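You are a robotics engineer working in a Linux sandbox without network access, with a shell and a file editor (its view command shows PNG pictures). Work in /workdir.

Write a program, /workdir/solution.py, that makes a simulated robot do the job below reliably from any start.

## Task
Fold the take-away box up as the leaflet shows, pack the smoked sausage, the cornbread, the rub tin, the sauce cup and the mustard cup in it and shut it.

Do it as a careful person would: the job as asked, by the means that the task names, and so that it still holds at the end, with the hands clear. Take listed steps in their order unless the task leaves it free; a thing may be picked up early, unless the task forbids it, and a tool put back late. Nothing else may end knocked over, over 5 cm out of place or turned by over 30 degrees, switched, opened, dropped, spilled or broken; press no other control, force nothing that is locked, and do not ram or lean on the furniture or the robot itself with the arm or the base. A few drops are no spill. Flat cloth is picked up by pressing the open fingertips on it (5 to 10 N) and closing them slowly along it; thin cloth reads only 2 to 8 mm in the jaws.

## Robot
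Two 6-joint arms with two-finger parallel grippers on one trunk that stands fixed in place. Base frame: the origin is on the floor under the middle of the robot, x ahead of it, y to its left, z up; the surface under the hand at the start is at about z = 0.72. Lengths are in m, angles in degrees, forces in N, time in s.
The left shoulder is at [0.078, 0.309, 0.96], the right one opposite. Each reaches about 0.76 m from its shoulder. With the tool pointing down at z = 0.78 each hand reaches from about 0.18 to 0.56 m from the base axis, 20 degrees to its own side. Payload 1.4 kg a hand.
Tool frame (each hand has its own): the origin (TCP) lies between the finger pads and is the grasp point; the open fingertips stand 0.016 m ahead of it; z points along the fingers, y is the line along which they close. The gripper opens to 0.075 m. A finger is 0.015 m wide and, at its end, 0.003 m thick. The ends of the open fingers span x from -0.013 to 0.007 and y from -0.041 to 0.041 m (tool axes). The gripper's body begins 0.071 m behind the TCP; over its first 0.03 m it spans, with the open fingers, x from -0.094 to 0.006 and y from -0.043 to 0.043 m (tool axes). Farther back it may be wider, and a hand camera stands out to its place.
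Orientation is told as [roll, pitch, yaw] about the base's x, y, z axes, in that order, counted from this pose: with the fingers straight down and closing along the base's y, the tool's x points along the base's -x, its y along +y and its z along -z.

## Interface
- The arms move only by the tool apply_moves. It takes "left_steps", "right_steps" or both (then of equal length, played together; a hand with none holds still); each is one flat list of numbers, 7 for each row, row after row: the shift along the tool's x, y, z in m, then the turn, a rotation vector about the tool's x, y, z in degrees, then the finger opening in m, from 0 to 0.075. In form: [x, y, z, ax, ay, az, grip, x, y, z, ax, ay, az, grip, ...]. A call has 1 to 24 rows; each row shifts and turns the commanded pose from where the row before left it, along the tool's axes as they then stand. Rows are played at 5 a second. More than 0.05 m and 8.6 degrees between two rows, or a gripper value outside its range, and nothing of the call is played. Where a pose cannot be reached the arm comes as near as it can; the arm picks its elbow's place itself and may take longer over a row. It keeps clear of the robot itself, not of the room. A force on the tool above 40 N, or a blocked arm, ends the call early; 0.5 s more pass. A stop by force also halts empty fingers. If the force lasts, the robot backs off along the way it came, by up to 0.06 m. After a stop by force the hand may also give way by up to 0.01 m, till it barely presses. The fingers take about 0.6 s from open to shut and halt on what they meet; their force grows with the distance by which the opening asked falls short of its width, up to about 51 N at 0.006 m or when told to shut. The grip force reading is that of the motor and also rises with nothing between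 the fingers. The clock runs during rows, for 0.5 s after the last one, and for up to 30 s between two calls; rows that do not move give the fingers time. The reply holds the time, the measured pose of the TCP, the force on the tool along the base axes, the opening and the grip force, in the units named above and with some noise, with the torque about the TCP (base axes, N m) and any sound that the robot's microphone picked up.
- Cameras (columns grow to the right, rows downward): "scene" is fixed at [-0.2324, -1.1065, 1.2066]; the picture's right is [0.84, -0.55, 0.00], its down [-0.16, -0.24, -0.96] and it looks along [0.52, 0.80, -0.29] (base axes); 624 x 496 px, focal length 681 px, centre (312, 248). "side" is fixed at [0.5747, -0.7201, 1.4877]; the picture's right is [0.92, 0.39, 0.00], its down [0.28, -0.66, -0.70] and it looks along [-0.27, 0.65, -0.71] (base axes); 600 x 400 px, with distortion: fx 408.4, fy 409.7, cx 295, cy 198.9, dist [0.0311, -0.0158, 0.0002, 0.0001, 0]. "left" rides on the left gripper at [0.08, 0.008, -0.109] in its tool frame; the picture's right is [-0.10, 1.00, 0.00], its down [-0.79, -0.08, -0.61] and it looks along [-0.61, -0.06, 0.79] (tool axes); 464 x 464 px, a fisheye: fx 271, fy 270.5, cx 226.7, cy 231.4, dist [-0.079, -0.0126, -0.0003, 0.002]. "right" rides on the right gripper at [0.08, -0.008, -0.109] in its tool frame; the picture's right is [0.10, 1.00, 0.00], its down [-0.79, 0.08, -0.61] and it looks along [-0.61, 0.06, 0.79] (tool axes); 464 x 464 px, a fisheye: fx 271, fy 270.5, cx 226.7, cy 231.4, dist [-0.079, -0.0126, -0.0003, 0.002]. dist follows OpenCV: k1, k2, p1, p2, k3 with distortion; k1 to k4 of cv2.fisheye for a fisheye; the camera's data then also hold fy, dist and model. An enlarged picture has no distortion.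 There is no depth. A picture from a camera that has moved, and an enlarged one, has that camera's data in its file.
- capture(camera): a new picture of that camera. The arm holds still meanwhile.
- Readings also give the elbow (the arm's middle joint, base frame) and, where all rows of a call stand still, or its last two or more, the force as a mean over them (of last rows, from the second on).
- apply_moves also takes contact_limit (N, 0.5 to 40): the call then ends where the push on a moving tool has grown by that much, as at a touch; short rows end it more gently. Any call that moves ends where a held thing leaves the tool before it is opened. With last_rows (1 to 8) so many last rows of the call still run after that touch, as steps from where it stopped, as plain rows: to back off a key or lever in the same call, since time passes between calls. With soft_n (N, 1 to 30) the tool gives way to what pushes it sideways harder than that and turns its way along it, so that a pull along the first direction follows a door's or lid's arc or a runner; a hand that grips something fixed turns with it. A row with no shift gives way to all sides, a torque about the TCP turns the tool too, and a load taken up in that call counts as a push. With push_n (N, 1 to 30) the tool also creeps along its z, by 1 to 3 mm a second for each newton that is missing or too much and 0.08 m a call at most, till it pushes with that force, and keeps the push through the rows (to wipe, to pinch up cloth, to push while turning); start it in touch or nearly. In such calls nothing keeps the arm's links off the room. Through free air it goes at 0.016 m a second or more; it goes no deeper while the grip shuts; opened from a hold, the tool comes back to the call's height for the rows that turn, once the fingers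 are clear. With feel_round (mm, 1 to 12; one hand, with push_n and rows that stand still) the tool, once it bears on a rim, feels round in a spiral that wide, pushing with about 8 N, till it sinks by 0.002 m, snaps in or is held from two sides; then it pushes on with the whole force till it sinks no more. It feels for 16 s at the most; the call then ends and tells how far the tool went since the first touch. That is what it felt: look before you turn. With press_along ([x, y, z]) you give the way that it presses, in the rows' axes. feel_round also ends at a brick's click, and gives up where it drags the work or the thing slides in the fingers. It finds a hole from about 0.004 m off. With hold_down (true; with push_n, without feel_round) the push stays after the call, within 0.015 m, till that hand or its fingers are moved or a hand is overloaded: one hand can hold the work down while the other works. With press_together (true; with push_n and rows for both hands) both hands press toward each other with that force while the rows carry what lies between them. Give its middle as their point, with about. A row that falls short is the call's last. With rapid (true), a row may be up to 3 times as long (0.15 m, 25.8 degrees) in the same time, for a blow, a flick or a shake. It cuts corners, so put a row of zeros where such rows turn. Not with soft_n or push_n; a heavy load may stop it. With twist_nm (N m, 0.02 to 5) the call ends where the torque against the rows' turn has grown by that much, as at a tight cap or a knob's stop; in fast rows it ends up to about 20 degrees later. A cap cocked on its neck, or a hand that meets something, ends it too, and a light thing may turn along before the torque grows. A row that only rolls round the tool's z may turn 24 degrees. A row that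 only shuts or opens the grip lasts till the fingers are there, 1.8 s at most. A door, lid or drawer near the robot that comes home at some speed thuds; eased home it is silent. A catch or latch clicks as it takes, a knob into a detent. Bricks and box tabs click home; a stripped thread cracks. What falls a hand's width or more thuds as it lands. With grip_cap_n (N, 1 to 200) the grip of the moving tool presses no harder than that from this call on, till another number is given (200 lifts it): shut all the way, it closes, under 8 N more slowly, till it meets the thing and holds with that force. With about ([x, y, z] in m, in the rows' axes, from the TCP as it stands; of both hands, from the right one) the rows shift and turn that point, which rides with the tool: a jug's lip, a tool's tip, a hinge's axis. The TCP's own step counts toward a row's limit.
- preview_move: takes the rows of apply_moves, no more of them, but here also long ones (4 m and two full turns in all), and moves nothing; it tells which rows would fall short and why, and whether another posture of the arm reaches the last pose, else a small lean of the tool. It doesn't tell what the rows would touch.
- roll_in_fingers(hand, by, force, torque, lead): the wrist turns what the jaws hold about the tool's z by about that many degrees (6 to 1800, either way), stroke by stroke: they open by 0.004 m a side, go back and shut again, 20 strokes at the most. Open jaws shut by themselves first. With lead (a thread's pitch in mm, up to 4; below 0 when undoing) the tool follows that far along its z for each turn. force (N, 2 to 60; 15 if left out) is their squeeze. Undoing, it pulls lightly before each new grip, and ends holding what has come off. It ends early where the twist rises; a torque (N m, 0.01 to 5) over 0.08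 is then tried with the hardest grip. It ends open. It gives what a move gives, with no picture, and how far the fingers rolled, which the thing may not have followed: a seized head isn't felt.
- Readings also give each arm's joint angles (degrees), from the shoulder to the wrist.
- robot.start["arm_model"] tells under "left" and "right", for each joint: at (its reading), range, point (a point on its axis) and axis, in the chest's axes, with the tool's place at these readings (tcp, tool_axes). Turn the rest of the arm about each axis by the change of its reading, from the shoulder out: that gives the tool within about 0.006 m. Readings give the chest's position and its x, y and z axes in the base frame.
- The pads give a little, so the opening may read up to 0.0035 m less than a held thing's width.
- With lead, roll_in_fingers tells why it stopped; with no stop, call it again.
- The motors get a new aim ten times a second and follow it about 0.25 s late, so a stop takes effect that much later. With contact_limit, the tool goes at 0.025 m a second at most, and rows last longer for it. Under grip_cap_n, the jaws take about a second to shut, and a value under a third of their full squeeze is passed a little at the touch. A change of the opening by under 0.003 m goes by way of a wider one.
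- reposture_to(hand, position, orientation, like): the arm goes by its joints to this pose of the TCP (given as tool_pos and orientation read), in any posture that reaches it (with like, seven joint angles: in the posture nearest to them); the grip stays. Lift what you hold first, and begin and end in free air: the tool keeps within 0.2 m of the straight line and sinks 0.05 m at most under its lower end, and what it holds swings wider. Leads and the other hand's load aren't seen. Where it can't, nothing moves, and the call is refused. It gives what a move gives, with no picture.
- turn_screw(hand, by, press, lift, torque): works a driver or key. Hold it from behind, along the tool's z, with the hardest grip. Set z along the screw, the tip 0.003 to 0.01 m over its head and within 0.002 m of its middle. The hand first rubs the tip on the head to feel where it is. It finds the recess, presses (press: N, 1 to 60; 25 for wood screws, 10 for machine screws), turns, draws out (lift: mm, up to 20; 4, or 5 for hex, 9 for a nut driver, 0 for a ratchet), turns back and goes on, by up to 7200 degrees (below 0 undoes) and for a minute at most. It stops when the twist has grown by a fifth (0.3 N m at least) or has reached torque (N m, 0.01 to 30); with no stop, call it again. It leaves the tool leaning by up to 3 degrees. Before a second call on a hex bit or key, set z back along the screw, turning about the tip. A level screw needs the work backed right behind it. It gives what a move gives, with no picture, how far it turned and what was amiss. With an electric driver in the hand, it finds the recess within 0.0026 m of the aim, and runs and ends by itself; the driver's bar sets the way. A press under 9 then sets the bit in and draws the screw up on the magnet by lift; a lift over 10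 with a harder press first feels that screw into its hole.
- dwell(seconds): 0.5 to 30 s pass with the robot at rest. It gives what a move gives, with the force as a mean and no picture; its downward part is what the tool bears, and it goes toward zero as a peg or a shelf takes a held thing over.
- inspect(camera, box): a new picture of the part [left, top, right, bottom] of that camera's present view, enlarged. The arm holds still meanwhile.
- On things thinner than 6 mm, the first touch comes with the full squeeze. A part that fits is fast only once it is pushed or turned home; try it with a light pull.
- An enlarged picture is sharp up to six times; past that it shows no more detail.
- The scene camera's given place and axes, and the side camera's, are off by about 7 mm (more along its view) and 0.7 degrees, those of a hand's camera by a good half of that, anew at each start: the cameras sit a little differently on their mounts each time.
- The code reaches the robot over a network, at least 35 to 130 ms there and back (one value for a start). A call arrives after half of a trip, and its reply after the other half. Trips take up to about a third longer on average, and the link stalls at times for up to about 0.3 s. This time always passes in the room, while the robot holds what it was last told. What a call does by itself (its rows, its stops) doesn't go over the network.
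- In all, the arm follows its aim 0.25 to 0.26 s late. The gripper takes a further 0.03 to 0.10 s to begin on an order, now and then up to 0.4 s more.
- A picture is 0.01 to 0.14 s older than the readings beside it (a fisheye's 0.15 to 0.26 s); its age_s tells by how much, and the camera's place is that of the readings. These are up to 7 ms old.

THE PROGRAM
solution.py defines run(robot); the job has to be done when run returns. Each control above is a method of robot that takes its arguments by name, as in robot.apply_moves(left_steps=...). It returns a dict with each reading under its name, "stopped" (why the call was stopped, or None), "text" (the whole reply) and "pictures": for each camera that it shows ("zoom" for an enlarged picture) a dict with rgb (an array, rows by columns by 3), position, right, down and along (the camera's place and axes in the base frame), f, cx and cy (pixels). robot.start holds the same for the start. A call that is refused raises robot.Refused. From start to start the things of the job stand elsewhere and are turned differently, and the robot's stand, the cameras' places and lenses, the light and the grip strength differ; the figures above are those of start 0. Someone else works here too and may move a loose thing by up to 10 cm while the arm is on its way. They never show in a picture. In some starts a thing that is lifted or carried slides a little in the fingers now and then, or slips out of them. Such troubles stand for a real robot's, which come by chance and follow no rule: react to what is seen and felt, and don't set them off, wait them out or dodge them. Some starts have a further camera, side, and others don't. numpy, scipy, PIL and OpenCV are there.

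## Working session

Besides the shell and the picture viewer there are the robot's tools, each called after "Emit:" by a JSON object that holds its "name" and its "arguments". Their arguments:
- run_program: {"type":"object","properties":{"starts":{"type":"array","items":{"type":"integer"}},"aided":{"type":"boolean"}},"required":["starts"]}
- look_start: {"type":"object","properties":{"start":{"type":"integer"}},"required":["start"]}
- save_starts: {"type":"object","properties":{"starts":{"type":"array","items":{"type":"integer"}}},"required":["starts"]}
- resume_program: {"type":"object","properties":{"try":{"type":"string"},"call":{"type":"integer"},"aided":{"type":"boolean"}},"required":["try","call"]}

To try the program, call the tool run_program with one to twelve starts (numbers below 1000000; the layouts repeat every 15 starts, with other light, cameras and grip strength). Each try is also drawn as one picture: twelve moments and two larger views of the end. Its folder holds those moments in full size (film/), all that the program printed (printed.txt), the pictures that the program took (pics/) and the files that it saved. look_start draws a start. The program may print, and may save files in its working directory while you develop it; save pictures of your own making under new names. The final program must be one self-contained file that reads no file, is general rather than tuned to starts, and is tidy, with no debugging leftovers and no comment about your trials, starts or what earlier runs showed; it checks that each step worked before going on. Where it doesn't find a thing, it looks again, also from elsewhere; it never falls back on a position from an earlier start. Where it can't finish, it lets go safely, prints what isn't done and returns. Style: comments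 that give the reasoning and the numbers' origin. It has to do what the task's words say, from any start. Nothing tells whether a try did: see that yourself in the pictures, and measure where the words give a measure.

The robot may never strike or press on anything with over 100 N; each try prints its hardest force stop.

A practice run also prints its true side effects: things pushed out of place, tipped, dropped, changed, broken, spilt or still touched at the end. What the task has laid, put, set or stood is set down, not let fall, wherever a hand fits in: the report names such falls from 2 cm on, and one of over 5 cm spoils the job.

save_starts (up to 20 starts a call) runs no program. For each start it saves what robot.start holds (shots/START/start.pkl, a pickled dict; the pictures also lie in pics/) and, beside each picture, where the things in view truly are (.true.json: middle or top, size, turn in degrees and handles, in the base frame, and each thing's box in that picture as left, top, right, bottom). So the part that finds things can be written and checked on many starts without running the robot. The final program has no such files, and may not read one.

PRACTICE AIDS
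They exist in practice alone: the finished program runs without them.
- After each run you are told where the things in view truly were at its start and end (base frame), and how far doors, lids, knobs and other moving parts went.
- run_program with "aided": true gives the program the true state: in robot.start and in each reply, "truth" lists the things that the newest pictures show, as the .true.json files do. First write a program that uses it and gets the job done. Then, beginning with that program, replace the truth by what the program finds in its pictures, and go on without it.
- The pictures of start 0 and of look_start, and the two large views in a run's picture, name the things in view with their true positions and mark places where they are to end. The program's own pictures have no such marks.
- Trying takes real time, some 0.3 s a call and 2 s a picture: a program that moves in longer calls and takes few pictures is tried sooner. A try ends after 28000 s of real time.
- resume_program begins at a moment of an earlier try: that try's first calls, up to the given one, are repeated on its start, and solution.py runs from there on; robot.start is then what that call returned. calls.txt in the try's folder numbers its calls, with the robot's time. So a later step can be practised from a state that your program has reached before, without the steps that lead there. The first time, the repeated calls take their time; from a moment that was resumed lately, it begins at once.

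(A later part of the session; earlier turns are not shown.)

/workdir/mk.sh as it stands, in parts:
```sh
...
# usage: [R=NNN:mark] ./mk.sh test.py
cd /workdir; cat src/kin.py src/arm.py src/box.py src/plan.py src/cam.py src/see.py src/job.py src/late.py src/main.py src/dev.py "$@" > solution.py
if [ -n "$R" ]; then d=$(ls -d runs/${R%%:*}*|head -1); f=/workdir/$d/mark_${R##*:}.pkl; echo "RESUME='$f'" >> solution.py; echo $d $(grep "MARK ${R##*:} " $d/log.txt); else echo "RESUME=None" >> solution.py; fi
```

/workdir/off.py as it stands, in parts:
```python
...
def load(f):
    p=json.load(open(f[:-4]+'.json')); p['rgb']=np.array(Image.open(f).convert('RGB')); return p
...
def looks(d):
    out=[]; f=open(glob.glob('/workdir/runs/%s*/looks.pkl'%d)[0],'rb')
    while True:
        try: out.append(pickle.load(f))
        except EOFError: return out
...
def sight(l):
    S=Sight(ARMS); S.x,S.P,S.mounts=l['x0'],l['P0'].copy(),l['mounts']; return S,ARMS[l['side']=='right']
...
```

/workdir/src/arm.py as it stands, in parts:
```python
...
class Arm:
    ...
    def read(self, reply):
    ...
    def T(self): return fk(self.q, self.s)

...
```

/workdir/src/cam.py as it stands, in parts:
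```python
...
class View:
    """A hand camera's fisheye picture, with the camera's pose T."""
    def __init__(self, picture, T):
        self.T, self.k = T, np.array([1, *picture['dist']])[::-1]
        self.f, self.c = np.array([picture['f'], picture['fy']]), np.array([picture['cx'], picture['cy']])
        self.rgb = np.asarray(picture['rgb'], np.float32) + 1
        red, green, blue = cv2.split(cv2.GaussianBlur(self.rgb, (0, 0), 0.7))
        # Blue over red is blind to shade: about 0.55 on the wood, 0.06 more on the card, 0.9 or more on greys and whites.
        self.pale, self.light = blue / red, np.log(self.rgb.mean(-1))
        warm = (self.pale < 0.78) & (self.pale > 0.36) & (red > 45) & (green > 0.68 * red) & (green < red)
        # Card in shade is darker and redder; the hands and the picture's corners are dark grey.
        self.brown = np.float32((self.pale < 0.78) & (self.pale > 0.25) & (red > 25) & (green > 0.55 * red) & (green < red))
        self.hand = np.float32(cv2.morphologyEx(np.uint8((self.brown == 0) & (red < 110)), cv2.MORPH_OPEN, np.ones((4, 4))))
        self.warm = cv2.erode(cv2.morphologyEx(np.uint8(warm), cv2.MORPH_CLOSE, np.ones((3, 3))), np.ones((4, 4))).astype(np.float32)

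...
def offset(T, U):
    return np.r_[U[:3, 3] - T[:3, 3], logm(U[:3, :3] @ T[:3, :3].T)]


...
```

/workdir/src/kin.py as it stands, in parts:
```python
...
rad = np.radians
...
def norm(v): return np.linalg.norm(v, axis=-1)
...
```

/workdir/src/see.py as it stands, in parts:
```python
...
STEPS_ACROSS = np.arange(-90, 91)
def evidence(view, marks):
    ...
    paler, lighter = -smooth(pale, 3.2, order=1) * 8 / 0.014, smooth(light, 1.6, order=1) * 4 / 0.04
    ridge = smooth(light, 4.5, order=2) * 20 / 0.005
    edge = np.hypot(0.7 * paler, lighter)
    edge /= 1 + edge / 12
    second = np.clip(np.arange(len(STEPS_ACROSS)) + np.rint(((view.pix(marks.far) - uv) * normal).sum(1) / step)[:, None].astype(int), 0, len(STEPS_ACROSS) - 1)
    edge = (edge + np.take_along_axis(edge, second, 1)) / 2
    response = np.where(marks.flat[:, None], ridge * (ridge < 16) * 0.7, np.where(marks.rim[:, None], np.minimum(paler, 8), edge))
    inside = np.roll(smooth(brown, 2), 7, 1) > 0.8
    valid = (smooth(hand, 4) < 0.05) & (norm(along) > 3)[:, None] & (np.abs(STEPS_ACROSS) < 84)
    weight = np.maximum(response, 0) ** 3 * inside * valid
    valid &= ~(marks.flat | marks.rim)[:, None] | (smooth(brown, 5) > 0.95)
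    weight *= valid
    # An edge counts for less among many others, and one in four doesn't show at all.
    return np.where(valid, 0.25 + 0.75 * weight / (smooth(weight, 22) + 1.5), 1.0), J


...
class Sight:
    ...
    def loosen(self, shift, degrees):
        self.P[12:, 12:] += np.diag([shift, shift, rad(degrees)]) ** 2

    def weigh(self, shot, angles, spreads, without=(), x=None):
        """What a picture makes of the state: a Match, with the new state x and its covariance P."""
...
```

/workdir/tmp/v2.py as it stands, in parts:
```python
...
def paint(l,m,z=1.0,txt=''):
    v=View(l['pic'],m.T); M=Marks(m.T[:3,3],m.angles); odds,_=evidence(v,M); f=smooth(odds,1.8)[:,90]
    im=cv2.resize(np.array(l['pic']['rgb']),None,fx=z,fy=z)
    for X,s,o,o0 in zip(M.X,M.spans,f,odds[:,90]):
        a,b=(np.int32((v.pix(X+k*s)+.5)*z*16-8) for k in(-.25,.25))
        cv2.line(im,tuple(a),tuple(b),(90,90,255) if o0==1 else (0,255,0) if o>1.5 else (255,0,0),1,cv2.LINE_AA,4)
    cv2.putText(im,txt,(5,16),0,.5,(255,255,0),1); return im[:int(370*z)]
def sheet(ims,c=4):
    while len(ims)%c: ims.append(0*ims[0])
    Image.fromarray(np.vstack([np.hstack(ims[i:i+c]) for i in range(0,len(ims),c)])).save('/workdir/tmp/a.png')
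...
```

```bash
cd /workdir && cat > tmp/v3.py <<'EOF'
import sys; sys.path.insert(0,'/workdir'); sys.path.insert(0,'/workdir/tmp')
from v2 import *
from multiprocessing import Pool
cv2.setNumThreads(1)
RANGE={'side':(0,130),'front ear':(-48,100),'back ear':(-48,100),'wing':(0,115),'flap':(0,90),'inner':(0,40)}
def allL():
    out=[]
    for d in sorted(glob.glob('/workdir/runs/0[3-9]*/looks.pkl')):
        r=d.split('/')[-2]
        if int(r[:3])<38: continue
        for i,l in enumerate(looks(r)):
            if l.get('name') and 'true' in l: l['id']='%s#%d'%(r[:3]+'s'+r[9:],i); out.append(l)
    return out
def one(l):
    n=l['name']; k=n.rstrip('+-')
    if k not in RANGE or n not in l['fresh']: return
    S,a=sight(l); v=View(l['pic'],None); rng=np.random.default_rng(1)
    ang={c:(t+rng.normal()*2 if abs(t)>1.5 else 0) for c,t in l['true'].items()}
    sp={c:3 for c,t in ang.items() if t}; sp[n]=7
    lo,hi=RANGE[k]; res=[]
    for h in np.arange(lo,hi+1,12.):
        m=S.weigh((a,l['qs'],v),{**ang,n:h},sp); res.append((m.score,m.angles[n],m.spreads[n],m.support.get(n,0),m.count,m.share))
    res=np.array(res); b=res[res[:,0].argmax()]; o=res[np.abs(res[:,1]-b[1])>9]
    return l['id'],n,l['true'][n],b,b[0]-o[:,0].max()
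if __name__=='__main__':
    L=allL(); print(len(L)); t=time.time()
    R=[r for r in Pool(2).map(one,L) if r]; print(len(R),time.time()-t); pickle.dump(R,open('/workdir/tmp/v3.pkl','wb'))
    for k in RANGE:
        e=np.array([r[3][1]-r[2] for r in R if r[1].rstrip('+-')==k]); ok=np.abs(e)<7
        print(k,len(e),'bad',(~ok).sum(),'mean %.1f sd %.1f'%(e[ok].mean(),e[ok].std()))
    for i,n,t,b,mg in R:
        if abs(b[1]-t)>5: print(i,n,'true %.0f got %.1f sd %.1f s%.0f sup %.0f n%d %.2f margin %.1f'%(t,b[1],b[2],b[0],b[3],b[4],b[5],mg))
    print('margins of good',np.percentile([mg for i,n,t,b,mg in R if abs(b[1]-t)<=5],[5,15,30,50,80]))
EOF
OMP_NUM_THREADS=1 OPENBLAS_NUM_THREADS=1 python3 tmp/v3.py
```

```text
603multiprocessing.pool.RemoteTraceback: 
"""
Traceback (most recent call last):
  File "/workdir/tmp/v3.py", line 24, in one
    return l['id'],n,l['true'][n],b,b[0]-o[:,0].max()
                                         ~~~~~~~~~~^^
ValueError: zero-size array to reduction operation maximum which has no identity
"""

The above exception was the direct cause of the following exception:

Traceback (most recent call last):
  File "/workdir/tmp/v3.py", line 27, in <module>
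    R=[r for r in Pool(2).map(one,L) if r]; print(len(R),time.time()-t); pickle.dump(R,open('/workdir/tmp/v3.pkl','wb'))
                  ~~~~~~~~~~~^^^^^^^
ValueError: zero-size array to reduction operation maximum which has no identity
```

```bash
cd /workdir && sed -i 's/b\[0\]-o\[:,0\].max()/b[0]-o[:,0].max(initial=0)/' tmp/v3.py && OMP_NUM_THREADS=1 OPENBLAS_NUM_THREADS=1 timeout 560 python3 tmp/v3.py | tail -80
```

```text
038s22#28 side- true 54 got 102.1 sd 0.5 s3 sup 35 n57 0.70 margin 3.0
038s22#29 side- true 54 got 97.2 sd 1.2 s-16 sup -4 n62 0.46 margin -15.8
038s22#31 side- true 54 got 94.6 sd 0.5 s20 sup 32 n58 0.72 margin 17.1
038s22#32 side- true 67 got 120.2 sd 0.7 s-21 sup -5 n8 0.11 margin -20.6
038s22#33 side- true 67 got 100.1 sd 1.0 s-55 sup -8 n20 0.14 margin -54.7
038s23#12 side+ true 92 got 77.7 sd 0.5 s76 sup 21 n124 0.87 margin 3.1
038s23#22 side- true 78 got 105.3 sd 0.6 s-2 sup -1 n31 0.36 margin -1.7
038s23#23 side- true 72 got 52.8 sd 1.3 s-42 sup 3 n11 0.10 margin -41.5
038s23#24 side- true 72 got 22.4 sd 3.5 s-30 sup -11 n7 0.10 margin -30.1
038s23#26 side- true 72 got -0.4 sd 1.5 s-20 sup 14 n28 0.36 margin -20.0
038s23#27 side- true 76 got 48.2 sd 1.8 s-40 sup 3 n10 0.10 margin -40.3
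038s23#28 side- true 76 got 105.1 sd 1.2 s-27 sup -7 n7 0.10 margin -26.6
040s20#13 side+ true 73 got 118.6 sd 0.5 s59 sup 28 n103 0.87 margin 3.2
040s23#26 side- true 80 got 102.5 sd 0.5 s8 sup 35 n59 0.60 margin 7.8
040s23#27 side- true 76 got 83.9 sd 0.7 s-37 sup -0 n11 0.11 margin -36.6
040s23#28 side- true 76 got 109.1 sd 1.0 s-23 sup -5 n8 0.12 margin -22.9
040s23#30 side- true 70 got 118.9 sd 0.7 s-18 sup 7 n17 0.24 margin -17.7
040s23#31 side- true 64 got 92.0 sd 0.7 s-20 sup -9 n23 0.22 margin -20.1
040s23#32 side- true 64 got 121.5 sd 0.6 s-1 sup 27 n47 0.62 margin -1.3
041s16#20 side+ true 42 got 75.8 sd 0.4 s67 sup 24 n113 0.83 margin 0.6
041s22#14 side+ true 59 got 73.3 sd 0.4 s55 sup 21 n98 0.89 margin 11.9
041s22#15 side+ true 81 got 75.5 sd 0.5 s39 sup 7 n95 0.78 margin 10.0
041s22#16 side+ true 81 got 108.7 sd 0.5 s67 sup 18 n123 0.83 margin 1.5
043s22#4 inner true 67 got 37.5 sd 6.1 s50 sup -11 n99 0.73 margin 4.6
045s22#6 inner true 70 got 1.0 sd 5.5 s14 sup 2 n70 0.52 margin 0.4
046s22#4 inner true 69 got 1.7 sd 4.7 s16 sup 2 n80 0.54 margin 0.3
047s22#2 flap true 27 got -21.1 sd 1.1 s62 sup 33 n110 0.87 margin 8.7
047s22#9 wing+ true 30 got 86.1 sd 0.6 s59 sup 18 n108 0.84 margin 2.1
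050s10#18 side- true 78 got 89.1 sd 0.4 s22 sup 34 n71 0.63 margin 17.5
050s10#19 side- true 80 got 90.5 sd 0.4 s27 sup 34 n72 0.64 margin 12.8
050s10#20 side- true 81 got 90.9 sd 0.4 s25 sup 31 n70 0.67 margin 10.4
050s10#21 side- true 81 got 90.2 sd 0.4 s28 sup 33 n77 0.72 margin 21.3
050s10#22 side- true 81 got 87.0 sd 0.4 s31 sup 32 n72 0.77 margin 23.5
050s10#23 side- true 82 got 91.1 sd 0.4 s29 sup 32 n74 0.70 margin 21.7
050s10#28 side- true 83 got 91.3 sd 0.4 s29 sup 32 n88 0.66 margin 14.3
050s10#29 side- true 83 got 90.9 sd 0.4 s32 sup 32 n83 0.74 margin 16.6
050s10#30 side- true 83 got 90.7 sd 0.4 s37 sup 28 n81 0.76 margin 20.4
050s10#32 side- true 83 got 90.2 sd 0.4 s37 sup 29 n91 0.77 margin 17.6
050s10#33 side- true 83 got 91.6 sd 0.4 s34 sup 33 n81 0.73 margin 15.8
050s10#34 side- true 83 got 90.3 sd 0.4 s34 sup 30 n87 0.75 margin 18.3
050s20#11 side+ true 30 got 82.8 sd 0.4 s65 sup 16 n130 0.82 margin 5.8
050s20#13 side+ true 62 got 86.3 sd 0.4 s66 sup 22 n120 0.78 margin 1.0
050s22#16 side+ true 34 got 82.3 sd 0.4 s77 sup 26 n126 0.83 margin 3.7
050s22#31 side- true 1 got 78.3 sd 0.6 s3 sup -18 n72 0.49 margin 2.6
050s22#37 side- true 1 got 114.2 sd 1.4 s6 sup -23 n68 0.55 margin 4.1
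050s22#38 side- true 1 got -6.8 sd 2.0 s1 sup 9 n53 0.46 margin 0.6
050s22#39 side- true 1 got -6.8 sd 2.2 s2 sup 10 n51 0.45 margin 1.9
050s22#41 side- true 1 got -4.5 sd 2.3 s4 sup 13 n55 0.48 margin 3.6
050s22#42 side- true 1 got -6.1 sd 2.1 s-2 sup 11 n52 0.46 margin -2.1
050s22#43 side- true 1 got -6.4 sd 2.0 s-2 sup 11 n54 0.49 margin -1.6
050s22#44 side- true 1 got -3.7 sd 1.8 s12 sup 10 n82 0.66 margin 2.8
050s22#45 side- true 1 got 8.0 sd 2.8 s9 sup 23 n84 0.68 margin 8.5
050s22#46 side- true 1 got -4.3 sd 1.9 s12 sup 12 n82 0.68 margin 1.7
050s3#11 side- true 17 got 22.8 sd 2.6 s32 sup 23 n54 0.75 margin 20.3
051s22#15 wing- true 0 got 7.3 sd 4.9 s42 sup 29 n85 0.62 margin 6.9
051s22#17 wing- true 20 got 15.2 sd 3.0 s46 sup 35 n89 0.64 margin 12.1
052s20#34 front ear- true -39 got -0.4 sd 1.0 s11 sup 1 n58 0.52 margin 1.5
052s22#39 back ear- true 75 got 24.0 sd 2.3 s9 sup -1 n74 0.58 margin 0.4
052s23#19 side+ true 51 got 87.5 sd 0.4 s49 sup 30 n75 0.82 margin 6.3
052s23#23 side+ true 50 got 87.2 sd 0.4 s49 sup 31 n77 0.85 margin 7.4
052s23#27 side+ true 52 got 86.9 sd 0.4 s48 sup 29 n77 0.83 margin 5.9
052s23#31 side+ true 52 got 87.1 sd 0.4 s49 sup 30 n75 0.82 margin 5.8
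052s23#35 side+ true 52 got 86.9 sd 0.4 s47 sup 29 n76 0.84 margin 4.5
052s23#39 side+ true 52 got 86.6 sd 0.4 s49 sup 31 n76 0.84 margin 6.9
052s23#43 side+ true 54 got 87.3 sd 0.4 s48 sup 29 n74 0.81 margin 5.6
055s20#2 inner true 98 got 11.3 sd 4.3 s36 sup -9 n78 0.63 margin 7.8
055s20#7 flap true 94 got 89.5 sd 0.4 s57 sup 29 n104 0.91 margin 17.6
055s20#19 wing+ true 21 got 26.4 sd 2.0 s64 sup 34 n116 0.79 margin 9.0
055s20#21 wing+ true 75 got 91.2 sd 0.6 s55 sup 12 n112 0.76 margin 0.4
064s20#1 back ear+ true 83 got 0.0 sd 0.6 s58 sup 11 n105 0.78 margin 1.4
064s20#13 flap true 17 got 22.8 sd 1.6 s53 sup 35 n79 0.88 margin 2.1
064s20#28 wing+ true 33 got 85.5 sd 0.6 s37 sup 14 n117 0.62 margin 2.6
064s20#29 wing+ true 48 got 88.9 sd 0.6 s45 sup 21 n126 0.64 margin 2.3
065s20#1 back ear+ true 83 got -0.0 sd 0.6 s55 sup 10 n104 0.76 margin 0.7
065s20#16 flap true 18 got 23.1 sd 1.6 s54 sup 36 n79 0.88 margin 1.2
065s20#34 wing- true 25 got 31.8 sd 1.1 s15 sup 7 n68 0.64 margin 15.2
065s20#36 wing- true 28 got 50.8 sd 1.3 s-26 sup -9 n47 0.39 margin -26.4
065s20#45 wing+ true 97 got 10.6 sd 6.6 s46 sup 1 n81 0.80 margin 1.0
065s20#47 wing- true 34 got 17.7 sd 3.5 s22 sup 8 n109 0.66 margin 0.6
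margins of good [ 0.9419  3.3159  5.4709  8.9507 15.9407]
```

```bash
cd /workdir && cat > tmp/v4.py <<'EOF'
import sys; sys.path.insert(0,'/workdir'); sys.path.insert(0,'/workdir/tmp')
from v3 import *
def get(i):
    r,k=i.split('#'); return looks(r[:3]+'_start'+r[4:])[int(k)]
if __name__=='__main__':
  R=pickle.load(open('/workdir/tmp/v3.pkl','rb'))
  for k in RANGE:
    e=np.array([r[3][1]-r[2] for r in R if r[1].rstrip('+-')==k]); ok=np.abs(e)<7
    print(k,len(e),'bad',(~ok).sum(),'mean %.1f sd %.1f'%(e[ok].mean(),e[ok].std()))
  ims=[]; D={r[0]:r for r in R}
  for i in sys.argv[1:]:
    l=get(i); n=l['name']; S,a=sight(l); v=View(l['pic'],None)
    for h in (l['true'][n],D[i][3][1]):
        ang={**l['true'],n:h}; m=S.weigh((a,l['qs'],v),ang,{k:3 for k,t in ang.items() if abs(t)>1.5})
        ims.append(paint(l,m,.86,'%s %.0f>%.0f s%.0f n%d %.2f'%(n,h,m.angles[n],m.score,m.count,m.share)))
  sheet(ims)
EOF
python3 tmp/v4.py 050s22#16 050s10#30 052s23#27 064s20#28 047s22#2 065s20#45
```

```text
side 288 bad 51 mean 0.2 sd 1.9
front ear 14 bad 1 mean 0.1 sd 0.9
back ear 40 bad 3 mean 0.7 sd 1.3
wing 62 bad 8 mean 0.1 sd 2.1
flap 28 bad 1 mean 0.4 sd 2.2
inner 23 bad 4 mean 1.1 sd 2.5
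```

View /workdir/tmp/a.png

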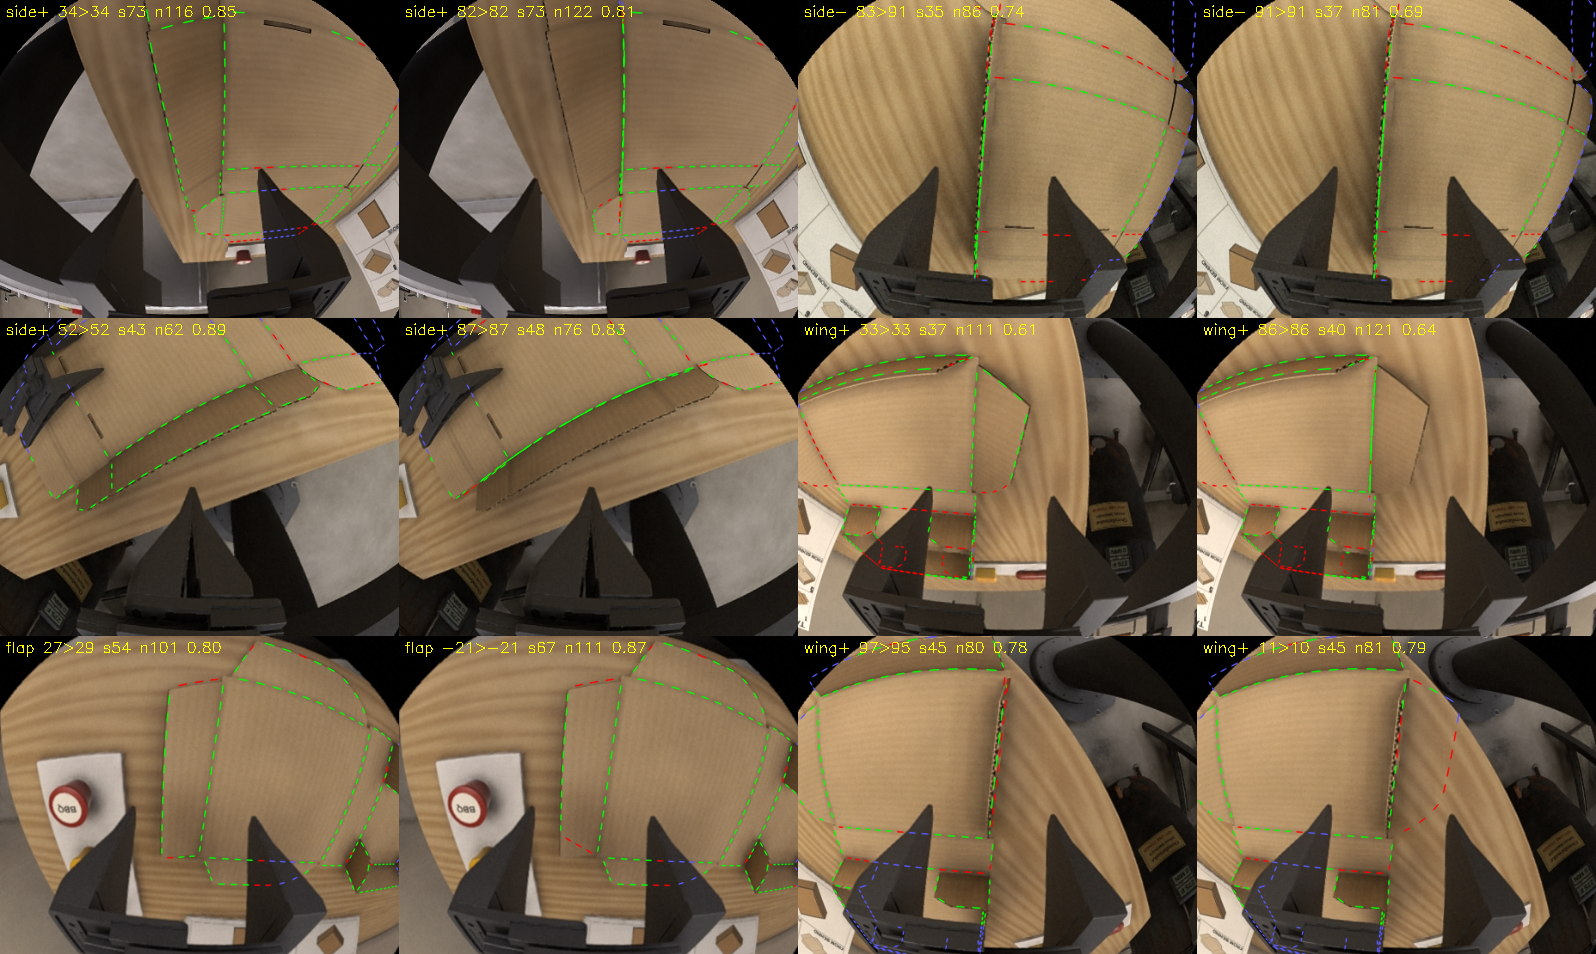

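```bash
cd /workdir && python3 - <<'EOF'
s=open('src/see.py').read()
s=s.replace("""    valid = (smooth(hand, 4) < 0.05) & (norm(along) > 3)[:, None] & (np.abs(STEPS_ACROSS) < 84)
""","""    # Where marks fall on one another, as with a panel seen edge-on, the nearest stands for all.
    gap, depth = uv[:, None] - uv, norm(marks.X - view.T[:3, 3])
    twin = (np.abs((gap * normal).sum(-1)) < 2.5 + 0.7 / depth) & (np.abs((gap * along).sum(-1)) < 0.55 * norm(along) ** 2)
    twin &= (np.abs(normal @ normal.T) > 0.9) & (depth[:, None] > depth)
    valid = (smooth(hand, 4) < 0.05) & ((norm(along) > 3) & ~twin.any(1))[:, None] & (np.abs(STEPS_ACROSS) < 84)
""")
open('src/see.py','w').write(s)
s=open('src/cam.py').read()
s=s.replace("self.brown = np.float32((self.pale < 0.78) &","self.brown = np.float32((self.pale < np.interp(red, [55, 110], [0.58, 0.78])) &")
open('src/cam.py','w').write(s)
s=open('tmp/v3.py').read()
s=s.replace("res=np.array(res);","res=np.array(res); res[:,0]-=20*(res[:,1]<lo-6);")
s=s.replace("if abs(b[1]-t)>5: print","if abs(b[1]-t)>6 and b[0]>15 and t<RANGE[n.rstrip('+-')][1] and i[:6]!='050s10': print")
open('tmp/v3.py','w').write(s)
EOF
OMP_NUM_THREADS=1 OPENBLAS_NUM_THREADS=1 timeout 560 python3 tmp/v3.py | tail -60
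```

```text
603
455 150.36266231536865
side 288 bad 21 mean 0.2 sd 1.7
front ear 14 bad 1 mean -0.3 sd 0.8
back ear 40 bad 4 mean 0.5 sd 1.8
wing 62 bad 3 mean -0.1 sd 1.8
flap 28 bad 0 mean 0.7 sd 2.0
inner 23 bad 4 mean 1.1 sd 3.1
038s22#14 side+ true 73 got 63.9 sd 0.6 s33 sup 14 n58 0.76 margin 2.1
050s22#39 side- true 1 got 75.7 sd 1.3 s17 sup -2 n61 0.67 margin 17.1
051s22#15 wing- true 0 got 7.4 sd 4.9 s49 sup 29 n90 0.69 margin 7.0
052s20#34 front ear- true -39 got -0.4 sd 1.1 s26 sup 1 n49 0.79 margin 1.2
052s21#36 side+ true 92 got -1.5 sd 4.6 s56 sup 8 n85 0.87 margin 0.5
052s22#39 back ear- true 75 got 20.1 sd 2.8 s16 sup 2 n73 0.66 margin 1.3
052s22#51 back ear+ true 30 got 0.2 sd 1.1 s39 sup -2 n79 0.65 margin 0.0
064s20#7 back ear- true 71 got 6.9 sd 1.2 s31 sup -1 n64 0.72 margin 0.2
064s20#22 wing- true 33 got 10.8 sd 3.9 s36 sup 17 n60 0.71 margin 2.2
065s20#10 back ear- true 84 got -29.5 sd 1.1 s31 sup 0 n65 0.64 margin 0.3
margins of good [ 1.8313  4.2485  7.831  11.9898 19.8375]
```

```bash
cd /workdir && cat > tmp/v5.py <<'EOF'
import sys; sys.path.insert(0,'/workdir'); sys.path.insert(0,'/workdir/tmp')
from v3 import *
def one(l):
    S,a=sight(l); v=View(l['pic'],None); rng=np.random.default_rng(l['n'])
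    ang={c:(t+rng.normal()*1.5 if abs(t)>1.5 else 0) for c,t in l['true'].items()}; sp={c:2.5 for c,t in ang.items() if t}
    m=S.weigh((a,l['qs'],v),ang,sp); S.loosen(.008,3); x=m.x; out=[m.score,m.share,m.count]
    # far-off starts: best false score; near starts: basin
    F=[]
    for k in range(8):
        d=rng.normal(size=3)*[.04,.04,rad(12)] if k<5 else rng.normal(size=3)*[.008,.008,rad(3)]
        f=S.weigh((a,l['qs'],v),ang,sp,x=x+np.r_[np.zeros(12),d]); e=offset(m.T,f.T)
        F.append((f.score,f.share,norm(e[:3]),norm(d[:2])))
    return l['id'],out,np.array(F)
L=[]
for r in ('052_start20','052_start21','052_start22','055_start20','064_start20','065_start20','066_start20','050_start3'):
    try: ls=looks(r)
    except Exception: continue
    for i,l in enumerate(ls): l['id']='%s#%d'%(r[:3]+'s'+r[9:],i)
    L+=[l for l in ls[::2] if 'true' in l]
R=Pool(2).map(one,L); O=np.array([r[1] for r in R]); print(len(R)); print(np.percentile(O,[1,5,10,25,50,90],axis=0))
F=np.array([r[2] for r in R]); good=O[:,0]>15
far=F[good][:,:5]; fl=far[...,2]>.008; print('false score',np.percentile(far[...,0][fl],[50,90,97,99,100]),'ratio',np.percentile((far[...,0]/O[good,:1])[fl],[50,90,97,99,100]),'share',np.percentile(far[...,1][fl],[50,90,97,99,100]))
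A=F[good].reshape(-1,4)
for a,b in ((0,.007),(.007,.014),(.014,.022),(.022,.035),(.035,.06)): k=(A[:,3]>a)&(A[:,3]<=b); print(a,b,k.sum(),(A[k,2]<.004).mean().round(2))
print([(r[0],np.round(r[1],1).tolist()) for r in R if r[1][0]<15])
EOF
OMP_NUM_THREADS=1 OPENBLAS_NUM_THREADS=1 timeout 560 python3 tmp/v5.py | tail -60
```

```text
181
[[-47.9166   0.1501  14.    ]
 [ 22.9722   0.712   41.    ]
 [ 27.8292   0.7311  53.    ]
 [ 39.5072   0.8169  64.    ]
 [ 50.1789   0.8806  81.    ]
 [ 65.8827   0.9412 104.    ]]
false score [-25.9793  -2.1602  10.1552  19.3145  41.7159] ratio [-0.5639 -0.0467  0.2125  0.5783  0.7401] share [0.2523 0.4911 0.5914 0.7256 0.9216]
0 0.007 184 0.95
0.007 0.014 304 0.97
0.014 0.022 194 0.93
0.022 0.035 153 0.83
0.035 0.06 298 0.44
[('052s21#10', [-59.0, 0.0, 3.0]), ('052s21#12', [-54.5, 0.1, 6.0]), ('065s20#34', [-13.6, 0.4, 39.0]), ('065s20#36', [-31.2, 0.3, 28.0]), ('066s20#0', [14.1, 0.8, 41.0]), ('066s20#14', [-16.7, 0.3, 33.0]), ('050s3#6', [-46.3, 0.2, 16.0])]
```

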